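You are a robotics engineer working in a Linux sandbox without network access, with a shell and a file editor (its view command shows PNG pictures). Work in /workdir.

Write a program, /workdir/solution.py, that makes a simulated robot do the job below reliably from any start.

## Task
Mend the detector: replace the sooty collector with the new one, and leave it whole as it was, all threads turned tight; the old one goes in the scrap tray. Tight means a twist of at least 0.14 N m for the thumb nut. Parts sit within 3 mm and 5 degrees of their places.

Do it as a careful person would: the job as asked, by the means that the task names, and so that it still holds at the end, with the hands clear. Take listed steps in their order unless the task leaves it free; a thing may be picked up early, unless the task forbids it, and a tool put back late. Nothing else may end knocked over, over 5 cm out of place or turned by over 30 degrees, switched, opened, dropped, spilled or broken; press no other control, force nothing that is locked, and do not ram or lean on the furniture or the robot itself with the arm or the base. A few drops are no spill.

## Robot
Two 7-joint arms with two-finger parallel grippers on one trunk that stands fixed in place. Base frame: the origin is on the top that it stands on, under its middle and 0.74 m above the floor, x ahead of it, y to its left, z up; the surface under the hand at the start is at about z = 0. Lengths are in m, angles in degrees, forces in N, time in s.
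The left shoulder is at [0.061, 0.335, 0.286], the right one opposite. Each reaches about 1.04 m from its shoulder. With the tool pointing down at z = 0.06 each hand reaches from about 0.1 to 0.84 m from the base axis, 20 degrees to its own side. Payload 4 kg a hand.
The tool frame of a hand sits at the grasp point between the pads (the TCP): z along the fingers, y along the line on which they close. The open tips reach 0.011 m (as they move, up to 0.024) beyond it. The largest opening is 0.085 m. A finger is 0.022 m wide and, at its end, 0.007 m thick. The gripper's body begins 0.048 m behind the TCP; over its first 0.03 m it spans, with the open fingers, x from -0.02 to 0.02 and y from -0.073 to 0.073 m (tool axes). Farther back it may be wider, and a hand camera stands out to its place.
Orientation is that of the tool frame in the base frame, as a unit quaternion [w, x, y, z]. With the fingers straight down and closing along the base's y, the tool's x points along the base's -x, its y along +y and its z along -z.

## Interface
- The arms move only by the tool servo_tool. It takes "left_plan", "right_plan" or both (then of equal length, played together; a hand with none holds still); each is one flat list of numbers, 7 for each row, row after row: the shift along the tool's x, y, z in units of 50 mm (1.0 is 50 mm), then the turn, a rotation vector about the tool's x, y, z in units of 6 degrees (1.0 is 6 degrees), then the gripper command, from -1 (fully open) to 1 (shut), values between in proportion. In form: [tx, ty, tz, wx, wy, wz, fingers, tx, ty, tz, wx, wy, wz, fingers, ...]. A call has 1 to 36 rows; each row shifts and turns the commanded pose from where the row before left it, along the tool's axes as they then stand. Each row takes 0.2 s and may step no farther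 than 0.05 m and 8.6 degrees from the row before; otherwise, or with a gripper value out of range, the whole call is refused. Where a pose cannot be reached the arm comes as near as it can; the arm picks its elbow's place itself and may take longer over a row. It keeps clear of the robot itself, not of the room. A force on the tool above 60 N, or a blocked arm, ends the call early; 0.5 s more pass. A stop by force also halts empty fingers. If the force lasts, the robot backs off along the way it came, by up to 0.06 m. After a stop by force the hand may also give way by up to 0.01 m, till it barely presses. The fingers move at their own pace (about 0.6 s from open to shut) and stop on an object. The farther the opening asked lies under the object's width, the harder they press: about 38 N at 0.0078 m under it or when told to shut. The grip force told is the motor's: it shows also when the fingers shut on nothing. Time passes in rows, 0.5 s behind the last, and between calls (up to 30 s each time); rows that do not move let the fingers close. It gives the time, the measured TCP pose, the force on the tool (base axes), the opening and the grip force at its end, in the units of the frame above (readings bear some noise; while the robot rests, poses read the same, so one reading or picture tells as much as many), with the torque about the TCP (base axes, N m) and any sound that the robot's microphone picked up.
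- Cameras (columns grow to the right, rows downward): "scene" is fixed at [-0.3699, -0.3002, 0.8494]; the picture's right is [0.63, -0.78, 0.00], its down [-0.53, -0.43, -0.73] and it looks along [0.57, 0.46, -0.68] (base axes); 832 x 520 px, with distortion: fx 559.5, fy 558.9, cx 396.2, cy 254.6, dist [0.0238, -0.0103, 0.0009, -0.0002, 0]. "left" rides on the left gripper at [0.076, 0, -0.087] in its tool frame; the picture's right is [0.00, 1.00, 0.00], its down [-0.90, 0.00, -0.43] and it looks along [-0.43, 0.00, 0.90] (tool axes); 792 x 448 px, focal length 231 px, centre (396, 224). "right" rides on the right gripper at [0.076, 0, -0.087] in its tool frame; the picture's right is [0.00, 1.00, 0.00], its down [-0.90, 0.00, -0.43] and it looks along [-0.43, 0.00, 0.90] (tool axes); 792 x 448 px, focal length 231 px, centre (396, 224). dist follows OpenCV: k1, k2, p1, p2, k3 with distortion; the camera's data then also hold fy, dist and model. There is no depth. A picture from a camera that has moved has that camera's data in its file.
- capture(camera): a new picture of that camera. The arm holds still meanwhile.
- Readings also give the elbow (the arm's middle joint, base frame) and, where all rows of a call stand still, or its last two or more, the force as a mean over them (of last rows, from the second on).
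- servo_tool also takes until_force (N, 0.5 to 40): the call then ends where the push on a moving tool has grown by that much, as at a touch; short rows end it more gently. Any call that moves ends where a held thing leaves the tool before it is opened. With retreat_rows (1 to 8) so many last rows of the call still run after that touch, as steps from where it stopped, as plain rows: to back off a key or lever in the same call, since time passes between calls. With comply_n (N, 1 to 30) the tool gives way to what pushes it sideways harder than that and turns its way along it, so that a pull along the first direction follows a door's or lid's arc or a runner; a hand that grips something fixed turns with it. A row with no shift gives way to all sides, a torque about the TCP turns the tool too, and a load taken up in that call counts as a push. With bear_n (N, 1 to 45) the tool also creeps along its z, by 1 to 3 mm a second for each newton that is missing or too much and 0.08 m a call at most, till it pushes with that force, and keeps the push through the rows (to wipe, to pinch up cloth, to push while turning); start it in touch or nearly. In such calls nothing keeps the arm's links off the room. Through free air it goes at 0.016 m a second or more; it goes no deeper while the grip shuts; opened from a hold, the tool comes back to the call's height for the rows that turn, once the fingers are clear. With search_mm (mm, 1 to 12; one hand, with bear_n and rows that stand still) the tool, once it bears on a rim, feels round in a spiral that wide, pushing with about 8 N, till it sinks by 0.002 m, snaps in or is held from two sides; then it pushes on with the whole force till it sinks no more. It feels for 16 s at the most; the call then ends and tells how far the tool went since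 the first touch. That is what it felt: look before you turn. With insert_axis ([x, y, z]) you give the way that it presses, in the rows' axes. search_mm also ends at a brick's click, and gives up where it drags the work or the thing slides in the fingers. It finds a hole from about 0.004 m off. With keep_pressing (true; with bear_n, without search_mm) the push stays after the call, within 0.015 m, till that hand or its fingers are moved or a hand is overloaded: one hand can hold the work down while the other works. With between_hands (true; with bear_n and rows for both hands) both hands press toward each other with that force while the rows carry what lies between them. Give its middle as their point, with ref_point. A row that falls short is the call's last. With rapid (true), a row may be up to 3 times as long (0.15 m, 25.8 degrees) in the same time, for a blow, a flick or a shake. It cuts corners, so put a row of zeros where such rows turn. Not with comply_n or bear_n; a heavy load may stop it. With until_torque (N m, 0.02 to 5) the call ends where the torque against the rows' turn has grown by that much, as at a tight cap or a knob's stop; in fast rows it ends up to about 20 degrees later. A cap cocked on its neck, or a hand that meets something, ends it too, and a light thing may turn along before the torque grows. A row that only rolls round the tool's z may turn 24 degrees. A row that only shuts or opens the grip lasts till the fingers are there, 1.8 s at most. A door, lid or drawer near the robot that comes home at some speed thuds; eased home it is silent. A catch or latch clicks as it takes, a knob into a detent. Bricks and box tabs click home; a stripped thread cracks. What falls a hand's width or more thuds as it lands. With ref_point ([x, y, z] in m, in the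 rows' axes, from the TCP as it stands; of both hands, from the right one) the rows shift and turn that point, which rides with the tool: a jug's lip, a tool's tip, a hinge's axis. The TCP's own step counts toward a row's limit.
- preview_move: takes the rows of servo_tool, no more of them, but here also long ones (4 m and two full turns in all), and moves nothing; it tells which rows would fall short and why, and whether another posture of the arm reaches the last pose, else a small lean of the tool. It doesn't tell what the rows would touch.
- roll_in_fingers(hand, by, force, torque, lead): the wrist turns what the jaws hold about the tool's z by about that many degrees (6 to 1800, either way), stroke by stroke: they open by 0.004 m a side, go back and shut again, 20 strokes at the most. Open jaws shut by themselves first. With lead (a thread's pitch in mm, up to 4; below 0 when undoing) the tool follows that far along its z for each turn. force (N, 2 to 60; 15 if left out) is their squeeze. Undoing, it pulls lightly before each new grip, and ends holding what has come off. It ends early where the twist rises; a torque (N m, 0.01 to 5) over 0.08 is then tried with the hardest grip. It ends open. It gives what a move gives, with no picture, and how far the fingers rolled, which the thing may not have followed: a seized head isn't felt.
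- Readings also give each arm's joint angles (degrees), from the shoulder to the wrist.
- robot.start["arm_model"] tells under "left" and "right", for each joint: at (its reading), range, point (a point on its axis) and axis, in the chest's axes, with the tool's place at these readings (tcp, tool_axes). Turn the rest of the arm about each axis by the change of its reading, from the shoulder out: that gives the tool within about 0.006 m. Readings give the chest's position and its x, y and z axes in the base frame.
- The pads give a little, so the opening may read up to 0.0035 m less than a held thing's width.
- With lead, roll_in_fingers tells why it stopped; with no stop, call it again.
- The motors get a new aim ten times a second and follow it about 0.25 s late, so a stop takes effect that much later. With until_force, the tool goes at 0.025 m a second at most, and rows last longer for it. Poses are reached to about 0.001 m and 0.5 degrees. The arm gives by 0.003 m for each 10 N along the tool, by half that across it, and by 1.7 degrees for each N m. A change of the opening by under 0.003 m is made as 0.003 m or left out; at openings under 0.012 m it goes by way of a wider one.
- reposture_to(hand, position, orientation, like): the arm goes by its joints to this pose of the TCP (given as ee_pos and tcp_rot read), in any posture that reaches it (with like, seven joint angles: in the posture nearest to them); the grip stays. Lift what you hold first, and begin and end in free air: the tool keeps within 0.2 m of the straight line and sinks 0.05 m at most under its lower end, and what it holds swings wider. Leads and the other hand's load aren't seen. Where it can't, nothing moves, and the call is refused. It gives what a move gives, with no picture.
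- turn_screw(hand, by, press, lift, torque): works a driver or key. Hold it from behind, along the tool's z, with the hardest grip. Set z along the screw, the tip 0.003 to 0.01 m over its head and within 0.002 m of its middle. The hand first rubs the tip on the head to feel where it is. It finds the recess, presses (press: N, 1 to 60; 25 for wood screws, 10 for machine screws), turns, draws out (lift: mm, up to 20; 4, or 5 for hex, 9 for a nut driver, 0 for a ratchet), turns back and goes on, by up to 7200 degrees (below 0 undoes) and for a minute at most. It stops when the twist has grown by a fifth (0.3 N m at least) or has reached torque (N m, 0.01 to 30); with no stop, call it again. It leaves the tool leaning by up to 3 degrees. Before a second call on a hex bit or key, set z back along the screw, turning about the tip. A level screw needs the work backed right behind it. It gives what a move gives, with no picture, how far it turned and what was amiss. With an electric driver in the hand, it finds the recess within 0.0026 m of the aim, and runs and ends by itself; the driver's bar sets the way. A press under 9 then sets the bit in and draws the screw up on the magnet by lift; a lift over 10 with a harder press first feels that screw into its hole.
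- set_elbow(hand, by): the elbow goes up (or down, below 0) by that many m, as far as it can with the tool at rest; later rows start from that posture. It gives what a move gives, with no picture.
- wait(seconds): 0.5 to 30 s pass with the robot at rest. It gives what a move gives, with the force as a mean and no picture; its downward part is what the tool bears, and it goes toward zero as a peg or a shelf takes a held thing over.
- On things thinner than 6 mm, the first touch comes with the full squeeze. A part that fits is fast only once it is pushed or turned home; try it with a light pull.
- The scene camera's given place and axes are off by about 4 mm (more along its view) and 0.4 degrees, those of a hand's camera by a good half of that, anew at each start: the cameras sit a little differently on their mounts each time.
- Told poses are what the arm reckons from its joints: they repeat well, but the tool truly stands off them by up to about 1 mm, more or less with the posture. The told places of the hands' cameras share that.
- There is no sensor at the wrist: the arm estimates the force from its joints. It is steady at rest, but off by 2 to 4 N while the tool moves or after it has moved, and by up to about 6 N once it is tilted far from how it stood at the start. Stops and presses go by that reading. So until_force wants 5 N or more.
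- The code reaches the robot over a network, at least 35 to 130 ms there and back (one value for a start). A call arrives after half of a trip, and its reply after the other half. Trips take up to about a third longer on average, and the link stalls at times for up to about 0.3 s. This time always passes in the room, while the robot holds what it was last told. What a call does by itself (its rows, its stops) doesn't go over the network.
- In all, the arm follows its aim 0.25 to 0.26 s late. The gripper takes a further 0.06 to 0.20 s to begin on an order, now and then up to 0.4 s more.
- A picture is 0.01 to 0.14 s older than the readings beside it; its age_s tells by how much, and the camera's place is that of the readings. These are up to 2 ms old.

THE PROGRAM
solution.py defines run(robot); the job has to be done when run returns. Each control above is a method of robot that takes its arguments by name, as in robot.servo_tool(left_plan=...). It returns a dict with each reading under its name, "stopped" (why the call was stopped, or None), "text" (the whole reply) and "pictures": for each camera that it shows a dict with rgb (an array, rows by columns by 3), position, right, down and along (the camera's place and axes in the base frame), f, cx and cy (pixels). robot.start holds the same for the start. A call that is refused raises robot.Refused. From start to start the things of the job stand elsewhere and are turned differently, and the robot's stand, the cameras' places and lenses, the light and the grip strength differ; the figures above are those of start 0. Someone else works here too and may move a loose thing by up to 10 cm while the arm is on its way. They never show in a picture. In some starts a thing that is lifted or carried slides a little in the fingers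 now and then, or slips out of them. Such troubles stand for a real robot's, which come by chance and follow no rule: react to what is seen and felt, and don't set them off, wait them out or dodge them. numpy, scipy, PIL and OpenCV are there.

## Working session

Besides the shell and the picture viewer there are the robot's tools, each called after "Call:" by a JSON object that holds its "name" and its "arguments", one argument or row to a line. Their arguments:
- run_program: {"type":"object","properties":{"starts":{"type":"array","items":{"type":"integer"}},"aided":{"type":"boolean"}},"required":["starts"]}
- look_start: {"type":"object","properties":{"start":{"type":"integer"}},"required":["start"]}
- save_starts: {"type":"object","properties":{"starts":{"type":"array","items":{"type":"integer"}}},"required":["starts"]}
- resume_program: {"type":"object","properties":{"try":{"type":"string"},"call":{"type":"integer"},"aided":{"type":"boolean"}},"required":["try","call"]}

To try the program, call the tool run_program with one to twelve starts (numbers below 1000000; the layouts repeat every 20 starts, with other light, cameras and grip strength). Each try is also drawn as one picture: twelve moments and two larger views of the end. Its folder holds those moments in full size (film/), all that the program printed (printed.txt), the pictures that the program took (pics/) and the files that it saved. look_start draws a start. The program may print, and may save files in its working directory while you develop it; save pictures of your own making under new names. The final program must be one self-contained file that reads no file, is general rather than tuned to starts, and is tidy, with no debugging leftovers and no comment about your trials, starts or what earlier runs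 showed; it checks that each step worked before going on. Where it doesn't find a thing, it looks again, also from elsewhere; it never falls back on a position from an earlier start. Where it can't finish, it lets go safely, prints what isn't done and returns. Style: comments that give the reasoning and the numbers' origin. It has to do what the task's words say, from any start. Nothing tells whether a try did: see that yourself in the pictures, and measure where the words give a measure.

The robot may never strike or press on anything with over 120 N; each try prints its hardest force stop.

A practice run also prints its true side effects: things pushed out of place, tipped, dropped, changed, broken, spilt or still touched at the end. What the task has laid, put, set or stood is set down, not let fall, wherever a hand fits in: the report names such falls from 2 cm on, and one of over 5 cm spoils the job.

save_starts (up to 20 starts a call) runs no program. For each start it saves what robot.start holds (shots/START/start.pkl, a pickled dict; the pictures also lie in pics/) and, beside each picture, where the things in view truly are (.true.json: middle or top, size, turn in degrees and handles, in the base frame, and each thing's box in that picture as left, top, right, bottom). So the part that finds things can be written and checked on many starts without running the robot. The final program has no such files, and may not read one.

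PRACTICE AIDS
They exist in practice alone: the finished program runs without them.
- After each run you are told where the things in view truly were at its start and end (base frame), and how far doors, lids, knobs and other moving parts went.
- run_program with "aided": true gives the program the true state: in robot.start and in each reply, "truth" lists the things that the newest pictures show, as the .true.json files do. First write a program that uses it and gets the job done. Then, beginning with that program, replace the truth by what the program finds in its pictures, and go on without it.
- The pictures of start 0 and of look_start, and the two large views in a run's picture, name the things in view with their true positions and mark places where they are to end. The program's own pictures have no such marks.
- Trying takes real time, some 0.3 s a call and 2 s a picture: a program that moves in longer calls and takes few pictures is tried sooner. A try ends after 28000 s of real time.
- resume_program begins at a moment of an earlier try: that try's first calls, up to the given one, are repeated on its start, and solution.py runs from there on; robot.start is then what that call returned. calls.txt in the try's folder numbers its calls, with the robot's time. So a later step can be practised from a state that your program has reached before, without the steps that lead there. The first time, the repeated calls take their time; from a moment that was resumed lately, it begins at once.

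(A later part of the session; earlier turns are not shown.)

```bash
cd /workdir && sed -n 331,680p src/g_job.py
```

```text
                return option._replace(pose=pose), False
            else:
                # A second look, as it may have been moved meanwhile; the two give its height too.
                beside = hand.look()
                if not vanished(beside, kind, part.place):
                    place, agree = fit([above, beside], kind, part.place)
                    exact = agree > 0.35 and apart(place, part.place) < 0.003 and abs(place[2]) < 0.006
                    part.place = place if exact else part.place
                    return option._replace(pose=pose), exact
            hand.move(raised(pose, pose[2] + HOVER))
        raise Failure(f"could not get the fingers around the {part.name}")

    def grip(self, part, option, measured):
        hand, kind, place = self.hand, part.kind, part.place
        hand.set_opening(None)
        widths = [2 * radius for radius, _, _ in kind.sections] if place[4] else [kind.width]
        least, most = (0.008, option.gap) if option.rough else (min(widths) - 0.0025, max(widths) + 0.0025)
        if not least < hand.opening < most:
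            self.back_off(kind)
            raise Lost
        hand.read(self.robot.wait(seconds=0.5))
        if option.rough and place[4]:
            # Whether the jaws have turned it or hold it by its ends, its middle is where it was.
            place = kind.resting(part.spot, option.pose[3], place[4])
        if part.seated:
            part.seat_yaw = place[3] = option.pose[3]
        foot = orientation(hand.pose).T @ (place[:3] - hand.pose[:3])
        foot[1] = 0.0       # the jaws centre it
        if place[4]:
            tilt = np.copysign(place[4], option.tilt or 90 - abs(wrap(place[3] - hand.pose[3])))
            self.load = Load(part, foot, 0.0, hand.pose[4] - tilt, option.tilt)
        else:
            self.load = Load(part, foot, place[3] - option.pose[3], hand.pose[4], 0.0, measured and not option.pose[4])
        hand.holding = True

    def back_off(self, kind):
        self.hand.set_opening(max(self.hand.opening, kind.width) + 2 * PLAY)
        self.load = None
        self.hand.move(raised(self.hand.pose, self.hand.pose[2] + HOVER))

    def take(self, part, pitch):
        """Grip a part and draw it straight up till it is clear, even should it slide in the fingers."""
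        hand, kind = self.hand, part.kind
        if kind is NUT and part.seated:
            self.unscrew(part)
        else:
            self.grip(part, *self.reach_for(part, lambda place: grasps(kind, place, pitch)))
        foot = self.load.place(hand.pose)[2]
        rise = max(self.bench.height_under(part, part.spot) - foot, 0) + kind.reach + 0.005
        if hand.feel(hand.pose[2] + rise, force=20, step=0.005):
            self.back_off(kind)
            raise Lost
        part.seated, part.tried = False, []

    def set_down(self, pose):
        """Lower the load from above a pose till it stands, and let go."""
        hand, load = self.hand, self.load
        level = load.part.kind.spot(load.place(pose))[2]
        hand.feel(pose[2] - 0.015, step=0.004, over=pose)
        released = load.released(hand.pose)
        load.part.place = raised(released, level + load.part.kind.span(released[4])[0])
        self.back_off(load.part.kind)

    def park(self, pitch=0.0):
        """Set the load on a free piece of table from which it can be taken on."""
        hand, load, bench, kind = self.hand, self.load, self.bench, self.load.part.kind
        room, spots, options = bench.room(load.part), bench.patch.xy[::8, ::8].reshape(-1, 2), []
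        length = PLATE_SIZE[0] - PLATE_SIZE[1] if kind is PLATE else kind.height * (load.tilt % 180 != 0)
        if abs(load.tilt) == load.part.place[4]:
            load.part.awkward.append(load.part.spot)
        for spot in load.part.awkward:
            spots = spots[np.linalg.norm(spots - spot[:2], axis=1) > 0.05]
        gap, clearance = max(gap_for(kind, load.tilt), hand.opening + 2 * PLAY), self.clearance()
        for yaw in yaws(0, 30):
            spine = np.outer((-0.5, 0, 0.5), length * heading(yaw)[:2])
            spare = bench.patch.lookup(room, spots[:, None] + spine).min(axis=1) - kind.radius - 0.005
            # Near the detector, but each mm of room around the part is worth 3 mm of way.
            costs = np.linalg.norm(spots - bench.centre, axis=1) - 3 * np.minimum(spare, 0.025)
            options += [Option(10 * cost, load.pose((*spot, 0.0), yaw), gap)
                        for cost, spot in zip(costs[spare > 0], spots[spare > 0]) if cost < 0.45]

        def leads_on(pose):
            """Whether the next grasp, which turns it further or delivers it, has room there."""
            place = load.released(pose)
            return any(hand.may_reach(o.pose, spare=0.03)
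                       and clearance.of(hand_points(o.gap), raised(o.pose, o.pose[2] + 0.002)) >= 0.01
                       for o in grasps(kind, place, pitch)
                       if (abs(o.tilt) < place[4] if place[4] else o.pose[4] == pitch))

        as_wanted = load.tilt == 0 and abs(load.pitch - pitch) < 1.5
        option = self.approach(options, kind.reach + 0.008, suits=lambda pose: as_wanted or leads_on(pose))
        if not option:
            raise Failure(f"found no place to set down the {load.part.name}")
        self.set_down(option.pose)

    def carry(self, part, deliver=None, pitch=0.0):
        """Take a part and hand it to `deliver`, or else stand it on the table. If it gets lost it is
        searched for; if it can't be delivered the way it is held, it is set down and taken afresh."""
        for _ in range(12):
            try:
                self.take(part, pitch)
                upright = self.load.tilt == 0
                if deliver and deliver():
                    return
                self.park(pitch)
                if upright and not deliver:
                    return
            except Lost:
                if self.load:
                    part.place, self.load = self.load.place(self.hand.pose), None
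                self.search(part)
        raise Failure(f"could not keep hold of the {part.name}")

    # -- The scrap tray ----------------------------------------------------------------------------

    def tray_options(self, load, gap):
        centre, yaw = self.bench.tray
        spots = [(x, y) for x in (-0.025, 0, 0.025) for y in (-0.012, 0, 0.012)]
        return [Option(20 * np.hypot(*spot), load.pose((*(centre + turn(yaw)[:2, :2] @ spot), TRAY_FLOOR), turned), gap)
                for spot in spots for turned in yaws(0, 30)]

    def pitch_for_tray(self):
        """The least lean of the fingers on the old collector at which the arm can reach the tray."""
        clearance, points = self.clearance(), hand_points(gap_for(SOOTY))
        for pitch in sorted(LEANS, key=abs):
            foot = -hold(SOOTY, 0.0, pitch, 0.0)[0] @ turn(0, 180 + pitch)
            poses = [option.pose for option in self.tray_options(Load(self.old, foot, 0.0, pitch), 0.0)]
            if sum(self.hand.may_reach(p) and clearance.of(points, raised(p, p[2] + 0.01)) >= 0.007 for p in poses) >= 6:
                return pitch
        raise Failure("the scrap tray is out of reach")

    def set_in_tray(self):
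        for _ in range(4):
            before = self.bench.tray[0]
            option = self.approach(self.tray_options(self.load, self.hand.opening + 2 * PLAY), 0.07)
            if not option:
                return False
            self.find_tray([self.hand.look()])
            if apart(self.bench.tray[0], before) < 0.01:
                self.set_down(option.pose)
                return True
        return False

    def scrapped(self):
        """Look whether the old collector is in the tray."""
        views = self.look_at(self.old.spot, 0.16, part=self.old)
        self.find_tray(views)
        if not self.sight(self.old, views, Patch(self.old.spot, 0.02, 0.001).spots(TRAY_FLOOR)):
            self.search(self.old)
        return self.bench.patch.lookup(self.bench.in_tray(), self.old.spot)

    def scrap(self):
        """See to it that the old collector is in the tray."""
        for _ in range(4):
            if not self.old.seated and self.scrapped():
                return
            self.carry(self.old, self.set_in_tray, self.pitch_for_tray())
        raise Failure("the sooty collector does not stay in the tray")

    # -- Fitting -----------------------------------------------------------------------------------

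    def load_stray(self, lowest):
        """How far the load shows from where it is taken to be in the fingers."""
        view = self.hand.look()
        return stray(view, self.load.part.kind, self.load.place(self.hand.pose), lowest)

    def fit_on(self, spot, turned):
        """Lower the load onto a spot of the detector, with the hand at one of these (cost, yaw).
        False if it won't go down or has slid in the fingers; the hand is then above it again."""
        hand, load, bench, kind = self.hand, self.load, self.bench, self.load.part.kind
        if not load.exact:
            return False
        entry = bench.height_under(load.part, spot)
        lift = kind.reach + 0.004
        options = [Option(cost, load.pose(raised(spot, entry + 0.004), yaw), gap_for(kind)) for cost, yaw in turned]
        option = self.approach(options, lift, [p for p in bench.parts if p.seated])
        if not option:
            raise Failure(f"found no clear way to the detector with the {load.part.name}")
        pose = load.pose(spot, option.pose[3])
        for _ in range(3):
            if self.load_stray(kind.reach) > 0.0012:
                break
            # The joints stick by up to 1 mm, so the aim is corrected twice on the way down.
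            for height in (0.004, 0.0):
                hand.move(raised(pose, option.pose[2] + height))
            # A chamfer that guides the part feels like a touch at first, but gives way to twice that.
            for force in (TOUCH + 1, 2 * TOUCH + 2):
                if hand.pose[2] - pose[2] > 0.0015:
                    hand.feel(pose[2] - 0.005, force, step=0.0025, over=pose)
            if hand.pose[2] - pose[2] > 0.0015:
                hand.play([hand.row()] * 2, bear_n=8, search_mm=4)
            # The hand may also have got down because the part was pushed up in the fingers.
            if abs(hand.pose[2] - pose[2]) < 0.0025 and apart(hand.pose, pose) < 0.003 and self.load_stray(0) < 0.002:
                return True
            hand.feel(option.pose[2] + lift, force=25, step=0.005)
            hand.move(raised(pose, option.pose[2] + lift))
        return False

    def stack(self, part):
        """Put a part on the detector's axis, if it can be done turned the way it was."""

        def deliver():
            first = part.seat_yaw - self.load.yaw
            turned = [(3 * (abs(wrap(yaw - first)) > 1), yaw) for yaw in yaws(first, 180 if part.kind is PLATE else 15)]
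            if not self.fit_on(np.r_[self.bench.centre, part.kind.seat], turned):
                return False
            self.back_off(part.kind)
            self.seat(part, self.bench.centre)
            return True

        self.carry(part, deliver)

    # -- The thumb nuts ----------------------------------------------------------------------------

    def nut_height(self, turned):
        """The TCP's height for the deepest hold on a nut that is so many degrees off tight."""
        return np.interp(turned, (0, THREAD), (NUT.seat, NUT_LOOSE)) + NUT.height - NUT.reach + TIPS

    def sweep(self, stud):
        """The widest turn, up to 188 degrees, that the hand can make on a stud: its pose on a tight
        nut at the end from which it tightens, and the angle."""
        hand, points = self.hand, hand_points(gap_for(NUT))
        clearance = self.clearance(*[p for p in self.bench.parts if p.seated])
        pose = np.array([*stud[:2], self.nut_height(0), hand.pose[3], 0.0])
        step = STROKE / 2
        poses = [np.r_[pose[:3], pose[3] - hand.wrist_turn(pose) - step * i, 0] for i in range(-13, 14)]
        free = [hand.may_reach(p) and clearance.of(points, p) >= 0.004 for p in poses]
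        for count in (16, 12, 8, 6, 4, 2):
            for first in sorted(range(len(poses) - count), key=lambda i: abs(i + count / 2 - 13)):
                start, end = poses[first], poses[first + count]
                way = [raised(hand.pose, 0.25), raised(start, 0.25), start, end, raised(end, 0.25)]
                if all(free[first:first + count + 1]) and hand.can_follow(way):
                    return start, step * count
        raise Failure("there is no room to turn a thumb nut")

    def unscrew(self, nut):
        """Turn a nut off its stud. A light pull before each new grip tells when it is free, so a
        loose nut is never let go; ends holding it."""
        hand = self.hand
        pose, angle = self.sweep(nut.place)
        pose[3] -= angle
        self.reach_for(nut, lambda _: [Option(0.0, pose, gap_for(NUT))])
        for turned in np.arange(angle, 2 * THREAD, angle):
            hand.twist(-angle)
            if hand.stopped:
                raise Failure(f"the {nut.name} would not turn: {hand.stopped}")
            # A nut that still holds may only make the arm give, by 0.003 for 10 N, without a stop.
            if not hand.feel(pose[2] + 0.006, force=8) and hand.pose[2] > pose[2] + 0.0035:
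                self.load = Load(nut, max(pose[2] - NUT_LOOSE, TIPS) * UP, 0.0, 0.0)
                return
            pose[2] = self.nut_height(turned + angle)
            hand.wind_back(pose, NUT_GAP)
        raise Failure(f"the {nut.name} does not come off")

    def turn_nut(self, pose, angle, degrees):
        """Turn the nut between the fingers by so much, in strokes within a sweep, whatever it takes."""
        count = int(np.ceil(abs(degrees) / angle))
        for _ in range(count):
            self.hand.wind_back(pose - [0, 0, 0, angle * (degrees < 0), 0], NUT_GAP)
            self.hand.twist(degrees / count)

    def tighten(self, nut, pose, angle, ease=0.0):
        """Run the nut between the fingers down till it is tight, and then `ease` degrees back.
        Returns whether it is seen down on the plate."""
        hand, turned, firm = self.hand, 0.0, 0
        # Side loads feign a rise of the twist in one stroke of eight, so it has to come early in three running.
        while firm < 3 and turned < 1.5 * THREAD:
            if turned:
                hand.wind_back(pose, NUT_GAP)
            stroke = hand.twist(angle, until_torque=TIGHT)
            turned += max(stroke, 5)
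            firm = firm + 1 if hand.stopped and stroke < 70 else 0
        # One more turn leaves no doubt: the pads slip on the knurl well before the thread would suffer.
        self.turn_nut(pose, angle, 360)
        self.turn_nut(pose, angle, -ease)
        hand.wind_back(pose, NUT_GAP)
        down = stray(hand.look(), NUT, nut.place, 0.002) < 0.0022      # off its thread it would stray by 0.004
        self.back_off(NUT)
        return down

    def screw_on(self, nut, stud, ease=0.0):
        def deliver():
            pose, angle = self.sweep(stud)
            if not self.fit_on(np.r_[stud, NUT_LOOSE], [(0, pose[3])]):
                return False
            self.load = None
            self.seat(nut, stud)
            if not self.tighten(nut, pose, angle, ease):
                raise Lost      # it has missed its thread or jammed on it, so it has to come off again
            return True

        self.carry(nut, deliver)

    def retighten(self, nut):
        pose, angle = self.sweep(nut.place)
        self.reach_for(nut, lambda _: [Option(0.0, pose, gap_for(NUT))])
        if not self.tighten(nut, pose, angle):
            raise Failure(f"the {nut.name} does not come down on the plate")

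    # -- From start to end -------------------------------------------------------------------------

    def steps(self):
        return [
            ("finding the parts", self.survey),
            ("taking off the first nut", lambda: self.carry(self.nuts[0])),
            ("taking off the second nut", lambda: self.carry(self.nuts[1])),
            ("taking off the clamp plate", lambda: self.carry(self.plate)),
            ("taking off the chimney", lambda: self.carry(self.chimney)),
            ("taking off the insulator ring", lambda: self.carry(self.ring)),
            ("scrapping the sooty collector", self.scrap),
            ("fitting the new collector", lambda: self.stack(self.new)),
            ("fitting the insulator ring", lambda: self.stack(self.ring)),
            ("fitting the chimney", lambda: self.stack(self.chimney)),
            ("fitting the clamp plate", lambda: self.stack(self.plate)),
            ("screwing on the first nut", lambda: self.screw_on(self.nuts[0], self.bench.studs[0], EASE)),
            ("screwing on the second nut", lambda: self.screw_on(self.nuts[1], self.bench.studs[1])),
            ("tightening the first nut", lambda: self.retighten(self.nuts[0])),
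            ("checking the scrap tray", self.scrap),
        ]

    def withdraw(self):
        """Set down whatever is still in the fingers, on free table or else right below, and rise clear."""
        hand = self.hand
        for put_down in (self.park, lambda: self.set_down(raised(hand.pose, 0.02))):
            if self.load:
                with suppress(Failure, Lost, self.robot.Refused):
                    put_down()
                self.load = self.load if hand.holding else None
        with suppress(Failure, self.robot.Refused):
            hand.set_opening(hand.opening + 2 * PLAY)
            hand.feel(max(hand.pose[2], 0.25), force=20, step=0.02)


def run(robot):
    job = Job(robot)
    steps = job.steps()
    for number, (name, step) in enumerate(steps):
        try:
            step()
        except (Failure, Lost, robot.Refused) as reason:
            print(f"Stopped while {name}: {str(reason) or 'a part went missing'}.")
            print("Not done:", "; ".join(later for later, _ in steps[number:]) + ".")
            break
    else:
        print("The collector is replaced, both nuts are tight and the old collector is in the tray.")
    job.withdraw()
```

```bash
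cd /workdir && cat dev/evalL.py; echo ------; cat /tmp/evl.py; echo ------; cat dev/leadset.py; echo -----; cat dev/mkset.py; echo ----; cat dev/drop.py; echo ----; cat dev/shim.py; cat /tmp/plan.py
```

```text
import sys; sys.path.insert(0,'/workdir/dev')
from leadset import *
import pickle,time
part=int(sys.argv[1]); E=pickle.load(open('/tmp/episodes.pkl','rb')); want_set=set(); rng=np.random.default_rng(1)
for k,L in E.items():
    if k[3]>20 or rng.random()<0.15:
        far=[s for s in L if s['d']>0.26]; near=[s for s in L if 0.15<s['d']<=0.26]
        for s in far[:2]+near[:1]: want_set.add((k[0],s['n'],k[2]))
want=lambda s,t:(s['run'],s['n'],tuple(np.round(t['centre'],3))) in want_set
runs=sorted({w[0] for w in want_set})[part::2]
for run in runs:
  for s,v,b,p,t in leadcases(run,want):
    c=np.array(t['centre']); b.pipes=b.pipes_on(1 if run.endswith('19') else -1)
    spots=b.worth_matching(p,v)
    if not len(spots): continue
    t0=time.time(); L=[(sc-0.03*(pl[4]!=0)-0.06*(p.kind.spot(pl)[2]>S.TRAY_RIM),pl) for sc,pl in S.locate([v],p.kind,spots,4)]; t1=time.time()
    d=[S.apart(p.kind.spot(pl),c) for sc,pl in L]
    tr=max([(sc,pl[4]) for (sc,pl),x in zip(L,d) if x<0.025],default=(0,0)); fa=max([(sc,*p.kind.spot(pl).round(2)) for (sc,pl),x in zip(L,d) if x>=0.04],default=(0,0,0,0))
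    print(t['name'][:5],s['run'],s['n'],t.get('tilt',0),'d%.2f true %.2f %.0f false %.2f'%(np.linalg.norm(c-v.eye),*tr,fa[0]),*fa[1:],'%.1f'%(t1-t0),flush=True)
------
import numpy as np,collections
R=[l.split() for f in (0,1) for l in open(f'/tmp/L{f}.txt') if ' true ' in l]
for nm in sorted({r[0] for r in R}):
    Q=[r for r in R if r[0]==nm]; g=lambda r,k:float(r[r.index(k)+1])
    T=np.array([g(r,'true') for r in Q]); F=np.array([g(r,'false') for r in Q])
    print(nm,len(Q),'true',np.percentile(T,[0,5,25,50]).round(2),'false',np.percentile(F,[50,75,95,100]).round(2),'cpu',np.percentile([float(r[-1]) for r in Q],[50,100]))
    for r in Q:
        if g(r,'true')<max(g(r,'false'),0.25): print('    ',*r[1:])
------
"""cases for testing the search: (view, bench, part, truth)"""
import sys; sys.path.insert(0,'/workdir/dev')
import vis; from vis import *
S=vis.S=module('[a-f]')
KIND={'thumb nut':S.NUT,'detector chimney':S.CHIMNEY,'insulator ring':S.RING,'new collector':S.COLLECTOR,'sooty collector':S.SOOTY,'clamp plate':S.PLATE}
def view(s): return S.View(load(s['file']),s['pose'][:3],np.r_[s['mount'],0,0][:8],s['colour'])
def bench_for(run,L,s):
    st=int(run.split('start')[1])%20; b=S.Bench(np.array(DET[st]),90.0)
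    tr=[t for x in L for t in x['truth'] or [] if t['name']=='scrap tray'][0]; b.tray=(np.array((tr.get('centre') or tr.get('top'))[:2]),tr['yaw'])
    b.parts=[S.Part(k,'',np.array([*p,k.seat,90,0.])) for k,p in zip((S.NUT,S.NUT,S.PLATE,S.CHIMNEY),b.studs+[b.centre]*2)]
    b.map_table(view(L[0]))
    b.parts=[]; T=[]
    for t in s['truth'] or []:
        if t['name'] in KIND and 'centre' in t and t['centre'][2]>0:
            k=KIND[t['name']]; c=np.array(t['centre']); tilt=min(k.tilts,key=lambda x:abs(x-t.get('tilt',0)))
            if t['name']=='insulator ring' and abs(c[2]-0.049)<0.002: continue
            pl=np.r_[c-[0,0,k.height/2],t['yaw'],0] if tilt==0 else k.resting(np.r_[c[:2],0],0,tilt)
            b.parts.append(S.Part(k,t['name'],pl,seated=bool(c[2]>0.06))); T.append(t)
    return b,T
def leadcases(pattern,want):
    runs=sorted({os.path.basename(os.path.dirname(f)) for f in glob.glob(f'/workdir/runs/{pattern}/looks.pkl')})
    for run in runs:
        L=looks(run)
        for s in L:
            if not any(want(s,t) for t in s['truth'] or [] if t['name'] in KIND and 'centre' in t): continue
            v=view(s); b,T=bench_for(run,L,s)
            for p,t in zip(b.parts,T):
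                if want(s,t):
                    c=np.array(t['centre']); u=v.project(c)
                    if 25<u[0]<767 and 20<u[1]<250 and not b.hidden(c,v.eye,np.maximum(b.known_heights((p,)),b.unknown)): yield s,v,b,p,t
-----
import sys; sys.path.insert(0,'/workdir/dev')
from vis import *
E={}
for s in looks('02[3489]*')+looks('03*'):
    v=None
    for t in s['truth'] or []:
        if t['name'] in KIND and 'centre' in t and 0<t['centre'][2]<0.045:
            c=np.array(t['centre']); d=np.linalg.norm(c-s['told'])
            if d>0.42 or (t['name'].endswith('ring') and c[2]>0.04): continue
            P=json.load(open(s['file'][:-4]+'.json')); q=(c-P['position'])@np.array([P['right'],P['down'],P['along']]).T
            u=q[:2]/q[2]*P['f']
            if q[2]<0 or abs(u[0])>350 or not -200<u[1]<5+0.5*max(abs(u[0])-110,0): continue
            E.setdefault((s['run'],t['name'],tuple(np.round(c,3)),t.get('tilt',0)),[]).append(dict(s,d=d))
pickle.dump(E,open('/tmp/episodes.pkl','wb'))
import collections
print(collections.Counter((k[1][:5],int(round(k[3]/10)*10)) for k in E))
rng=np.random.default_rng(0); ims=[]
for name in KIND:
    K=[k for k in E if k[1]==name]; K=[k for k in K if k[3]>20][:100]+[k for k in K if k[3]<=20][:4]
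    for i in rng.permutation(len(K))[:10].tolist()+[0]*max(0,10-len(K)):
        k=K[i]; s=min(E[k],key=lambda s:abs(s['d']-0.2)); c=np.array(k[2]); v=view(s)
        im=np.clip(v.rgb*130,0,255).astype(np.uint8)[:,:,::-1].copy(); u=v.project(c); z=160/((KIND[name].height+0.035)/v.pixel(c))
        o=cv2.warpAffine(im,np.array([[z,0,80-z*u[0]],[0,z,80-z*u[1]]]),(160,160),flags=cv2.INTER_CUBIC); cv2.putText(o,f"{k[3]}",(2,14),0,0.5,(0,255,0),1); ims.append(o)
grid(ims,10)
----


# ---- drop test ----
_RNG=np.random.default_rng(int(_time.time()*1000)%100000)
def _drop_test(job,part,count):
    left=[count]
    def deliver():
        if job.load.tilt or (not job.load.exact and left[0]<count): return False
        _log('RECOVERED',part,_S(_T(part.name)))
        if not left[0]:
            job.park(); return True
        left[0]-=1; hand=job.hand
        for _ in range(20):
            a=heading(_RNG.uniform(0,360)); p=np.r_[job.bench.centre,0]+a*_RNG.uniform(0.04,0.10)
            if p[0]<0.06 and job.side=='right' or p[0]>0.08 and job.side=='left': continue
            if job.approach([Option(0,job.load.pose(raised(p,0.115),y)) for y in yaws(0,30)],0.0) and job.clearance().of(hand_points(0.05),hand.pose+np.r_[a*0.04,0,0])>=0.004: break
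        hand.holding=False; hand.fingers=1-2*(hand.opening+0.006)/0.085
        hand.play(hand.rows_through([hand.pose+np.r_[a*0.02*k,0,0] for k in (1,2)]))
        hand.set_opening(None); _log('DROPPED',part,hand.pose)
        raise Lost
    try: job.carry(part,deliver)
    except Failure as e:
        _log('DROPFAIL',str(e),_S(_T(part.name))); print('DROPFAIL',part.name,e); job.withdraw()
        if part in job.bench.parts and 'find' in str(e): job.bench.parts.remove(part)
def _drop_steps(self):
    L=[('survey',self.survey)]
    for name,count in _PLAN:
        get=lambda name=name:self.nuts[int(name[-1])] if name.startswith('nut') else getattr(self,name)
        if count:
            L+=[(f'drop {name}',lambda get=get:_drop_test(self,get(),1) if get() in self.bench.parts else None)]*count
        else: L.append((f'off {name}',lambda get=get:self.carry(get())))
    return L
_steps=_drop_steps
----


# ---- development shim ----
import time as _time, traceback as _tb, pickle as _pk
_LOG=open('log.txt','w'); _STATE={}
def _fmt(x):
    if isinstance(x,Option): return f'O({x.cost:.1f} {_fmt(x.pose)} t{x.tilt:.0f} g{x.gap*1000:.0f}{" ROUGH" if x.rough else ""})'
    if isinstance(x,Part): return x.name
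    if isinstance(x,Kind): return f'K{x.width}'
    if isinstance(x,np.ndarray):
        if x.size>8: return f'arr{x.shape}'
        return '['+' '.join(f'{v:.4f}' if i<3 and abs(v)<1 else f'{v:.1f}' for i,v in enumerate(x.ravel()))+']'
    if isinstance(x,float): return f'{x:.3f}'
    if isinstance(x,View): return 'V'
    if isinstance(x,(list,tuple)):
        return f'list{len(x)}' if len(x)>5 else '('+' '.join(_fmt(v) for v in x)+')'
    if callable(x): return 'f'
    return str(x)[:90]
def _log(*a): _LOG.write(f"{_STATE.get('n',0)} t={_STATE.get('t',0):.0f} "+'  '*_STATE.get('d',0)+' '.join(_fmt(x) for x in a)+'\n'); _LOG.flush()
def _truth(name=None):
    out=[]
    for t in _STATE.get('truth',[]):
        if t['name'] in('leaflet',) or 'centre' not in t: continue
        if name is None or t['name'].split()[-1] in name and (not name.endswith('collector') or t['name']==name): out.append(f"{t['name'][:5]}{t['centre']}y{t.get('yaw')}t{t.get('tilt')}")
    return ' '.join(out)
def _wrap(owner,name,before=False,after=None,args=True):
    f=globals()[name] if owner is None else getattr(owner,name)
    def g(*a,**k):
        shown=(a if owner is None else a[1:]) if args else ()
        if before: _log('>',name,*shown)
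        _STATE['d']=_STATE.get('d',0)+before; c=_time.process_time()
        try: o=f(*a,**k)
        except (Lost,Failure) as e:
            _STATE['d']-=before; _log('!',name,type(e).__name__,str(e)); raise
        _STATE['d']-=before; c=_time.process_time()-c
        if not before or o is not None or after: _log('<' if before else '=',name,*(() if before else shown),'->',o,*(after(*a) if after else ()),f'cpu{c:.0f}' if c>3 and not before else '')
        return o
    if owner is None: globals()[name]=g
    else: setattr(owner,name,g)
_T=lambda name:'\n          T '+_truth(name) if _STATE.get('truth') else ''
class _S(str): pass
_fmt0=_fmt
def _fmt(x): return x if isinstance(x,_S) else _fmt0(x)
for _n in('confirm','search','carry','take','park','unscrew','tighten','fit_on','scrapped','withdraw','sweep'): _wrap(Job,_n,True)
_wrap(Job,'approach',args=False)
_wrap(Job,'leads',args=False)
_wrap(Job,'pitch_for_tray')
_wrap(Job,'find_tray',args=False,after=lambda s,*a:(s.bench.tray,))
_wrap(Job,'sight',args=False,after=lambda s,p,*a:(p,p.place,_S(_T(p.name))))
_wrap(Job,'reach_for',args=False,after=lambda s,p,*a:(p,p.place))
_wrap(Job,'grip',args=False,after=lambda s,p,*a:(s.hand.opening*1000,s.load.foot,s.load.pitch,s.load.tilt,s.load.exact))
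_wrap(Job,'set_down',after=lambda s,*a:(s.hand.pose,))
_wrap(Job,'load_stray',after=lambda s,*a:(s.load.place(s.hand.pose),_S(_T(s.load.part.name))))
_stray=stray
def stray(*a):
    o=_stray(*a); _log('stray mm',float(o*1000),a[1],a[3]); return o
for _n in('locate','fit','calibrate'): _wrap(None,_n,args=False)
_wrap(Hand,'feel',after=lambda s,*a:(s.pose[2]*1000,))
_wrap(Hand,'twist',after=lambda s,*a:(s.stopped or '',s.opening*1000,_STATE.get('moment')))
_steps=Job.steps
def _steps2(self):
    def mk(name,step):
        def g():
            _STATE['d']=0; _log('STEP',name); _LOG.write('          T '+_truth()+'\n'); step()
        return g
    return [(n,mk(n,s)) for n,s in _steps(self)]
Job.steps=_steps2
_LOOKS=[]
_look=Hand.look
def _look2(self,*a,**k):
    v=_look(self,*a,**k); _LOOKS.append(dict(told=v.told,mount=v.mount,colour=v.table_colour,truth=_STATE.get('truth'),pose=self.pose.copy(),opening=self.opening,n=_STATE['n'])); return v
Hand.look=_look2
class _Robot:
    def __init__(s,r): s._r=r; s.start=r.start; s.Refused=r.Refused
    def __getattr__(s,k):
        f=getattr(s._r,k)
        def g(**kw):
            _STATE['n']=_STATE.get('n',0)+1
            try: o=f(**kw)
            except s.Refused as e: _log('   refused',k,str(e)); raise
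            if 'time_s' in o: _STATE['t']=o['time_s']
            if o.get('truth'): _STATE['truth']=o['truth']
            for d in('left','right'):
                if d+'_plan' in kw and d+'_moment' in o: _STATE['moment']=o[d+'_moment']
            extra=[l[:200] for l in o['text'].split('\n') if l and not l.startswith(('left_','right_','chest','time','hardest','stops so')) and 'joints allow' not in l]
            if k=='preview_move':
                if 'fall short' in o['text']: _log('   preview',o['text'][:90].replace('\n',' '),o['text'][90:180].replace('\n',' '))
            elif k!='capture' and extra and not (len(extra)==1 and ('the force on the tool changed' in extra[0])): _LOG.write(f"{_STATE['n']}    reply {extra}\n")
            return o
        return g
_run=run
def run(robot):
    try: _run(_Robot(robot))
    except Exception: _LOG.write(_tb.format_exc()); print(_tb.format_exc()[-700:])
    _LOG.write('END T '+_truth()+'\n'); _LOG.close(); _pk.dump(_LOOKS,open('looks.pkl','wb'))
_PLAN=[('nut0',4),('nut1',0),('plate',3),('chimney',3),('ring',3),('old',2),('new',2)]
```

```bash
cd /workdir && grep -h '^sooty' /tmp/L0.txt /tmp/L1.txt | awk '{print}' | sort -k10 -n -r | head -40; cat /tmp/l6.py
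```

```text
sooty 031_start15 1018 106 d0.33 true 0.63 98 false 0.72 0.13 0.08 0.01 2.9
sooty 031_start12 1149 98 d0.33 true 0.66 98 false 0.72 0.22 0.18 0.01 2.5
sooty 031_start0 1001 98 d0.31 true 0.86 98 false 0.66 0.09 0.14 0.01 2.3
sooty 031_start12 1153 98 d0.25 true 0.74 98 false 0.56 0.23 0.18 0.01 1.6
sooty 031_start12 1141 98 d0.30 true 0.47 72 false 0.56 0.28 -0.02 0.0 2.1
sooty 031_start12 1081 0 d0.18 true 0.81 0 false 0.56 0.31 -0.03 0.0 2.3
sooty 031_start0 1017 98 d0.22 true 0.32 98 false 0.54 0.08 0.15 0.01 1.7
sooty 031_start15 998 106 d0.32 true 0.75 105 false 0.53 0.08 0.18 0.0 2.0
sooty 031_start15 1006 106 d0.21 true 0.71 98 false 0.51 0.18 -0.12 0.0 2.1
sooty 024_start10 370 0 d0.23 true 0.98 0 false 0.51 0.16 0.11 0.0 2.0
sooty 031_start8 832 116 d0.29 true 0.67 116 false 0.41 0.18 0.09 0.0 2.6
sooty 031_start12 1077 0 d0.28 true 0.60 0 false 0.40 0.18 0.13 0.0 2.7
sooty 031_start8 816 116 d0.29 true 0.75 117 false 0.39 0.18 0.15 0.0 2.4
sooty 031_start0 993 98 d0.31 true 0.83 98 false 0.38 0.07 0.14 0.01 2.3
sooty 031_start8 820 116 d0.19 true 0.72 113 false 0.00 0 0 0 1.8
sooty 031_start12 1191 98 d0.17 true 0.72 98 false 0.00 0 0 0 0.7
sooty 031_start0 1101 98 d0.15 true 0.77 98 false 0.00 0 0 0 1.9
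import sys; sys.path.insert(0,'/workdir/dev')
from vis import *
ims=[]
for run,lo,hi,c in eval(sys.argv[1]):
    c=np.array(c); L=[s for s in looks(run) if lo<s['n']<=hi]
    L=[s for s in L if view(s).shows(c)]; L.sort(key=lambda s:np.linalg.norm(s['told']-c))
    for s in (L+L+L)[:4]:
        v=view(s); im=np.clip(v.rgb*130,0,255).astype(np.uint8)[:,:,::-1].copy(); u=v.project(c); k=240/(0.11/v.pixel(c))
        o=cv2.warpAffine(im,np.array([[k,0,120-k*u[0]],[0,k,120-k*u[1]]]),(240,240),flags=cv2.INTER_CUBIC); cv2.putText(o,f"{run[-2:]} {s['n']} {v.pixel(c)*1000:.1f}",(2,14),0,0.5,(0,255,0),1); ims.append(o)
grid(ims,8 if len(ims)>16 else 4)
```

```bash
cd /workdir && python /tmp/l6.py "[('031_start15',1017,1018,(0.13,0.08,0.01)),('031_start12',1148,1149,(0.22,0.18,0.01)),('031_start0',1000,1001,(0.09,0.14,0.01)),('031_start12',1140,1141,(0.28,-0.02,0.0)),('031_start15',1005,1006,(0.18,-0.12,0.0)),('024_start10',369,370,(0.16,0.11,0.0))]" 2>&1 | tail -3; cat dev/vis.py
```

```text
import sys,importlib.util,glob; sys.path.insert(0,'/workdir/dev')
from data import *
def module(pat='[a-c]'):
    src=''.join(open(f).read() for f in sorted(glob.glob(f'/workdir/src/{pat}_*.py'))); fn=f'/tmp/sol_{os.getpid()}.py'; open(fn,'w').write(src)
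    spec=importlib.util.spec_from_file_location('solv',fn); S=importlib.util.module_from_spec(spec); sys.modules['solv']=S; spec.loader.exec_module(S); return S
S=module()
KIND={'thumb nut':S.NUT,'detector chimney':S.CHIMNEY,'insulator ring':S.RING,'new collector':S.COLLECTOR,'sooty collector':S.SOOTY}
def view(s): return S.View(load(s['file']),s['pose'][:3],np.r_[s['mount'],0,0][:8],s['colour'])
def draw(v,kind,place,size=200):
    ax=S.turn(*place[3:]); e=(v.eye-place[:3])@ax; pts,tan,bore=S.outline(kind,e); m=~S.pierces(kind,pts,e,-0.0002,0.001); pts,bore=pts[m]@ax.T,bore[m]; uv=v.project(pts+place[:3]); c=(uv.max(0)+uv.min(0))/2; w=int(max(uv.max(0)-uv.min(0))*1.4)+4
    im=np.clip(v.rgb*130,0,255).astype(np.uint8)[:,:,::-1].copy(); k=size/w
    M=np.array([[k,0,size/2-k*c[0]],[0,k,size/2-k*c[1]]]); out=cv2.warpAffine(im,M,(size,size),flags=cv2.INTER_CUBIC)
    for p,b in zip(uv@M[:,:2].T+M[:,2],bore): cv2.circle(out,tuple(int(round(x)) for x in p),1,(0,255,0) if b else (0,0,255),-1)
    return out
def cases(pattern,maxd=0.3,zmax=0.04):
    for s in looks(pattern):
        v=None
        for t in s['truth'] or []:
            if t['name'] in KIND and 'centre' in t and t['centre'][2]<zmax:
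                c=np.array(t['centre']); d=np.linalg.norm(c-s['told'])
                if d>maxd: continue
                v=v or view(s); u,w=v.project(c)
                if 60<u<730 and 30<w<235: yield s,v,t,d
```

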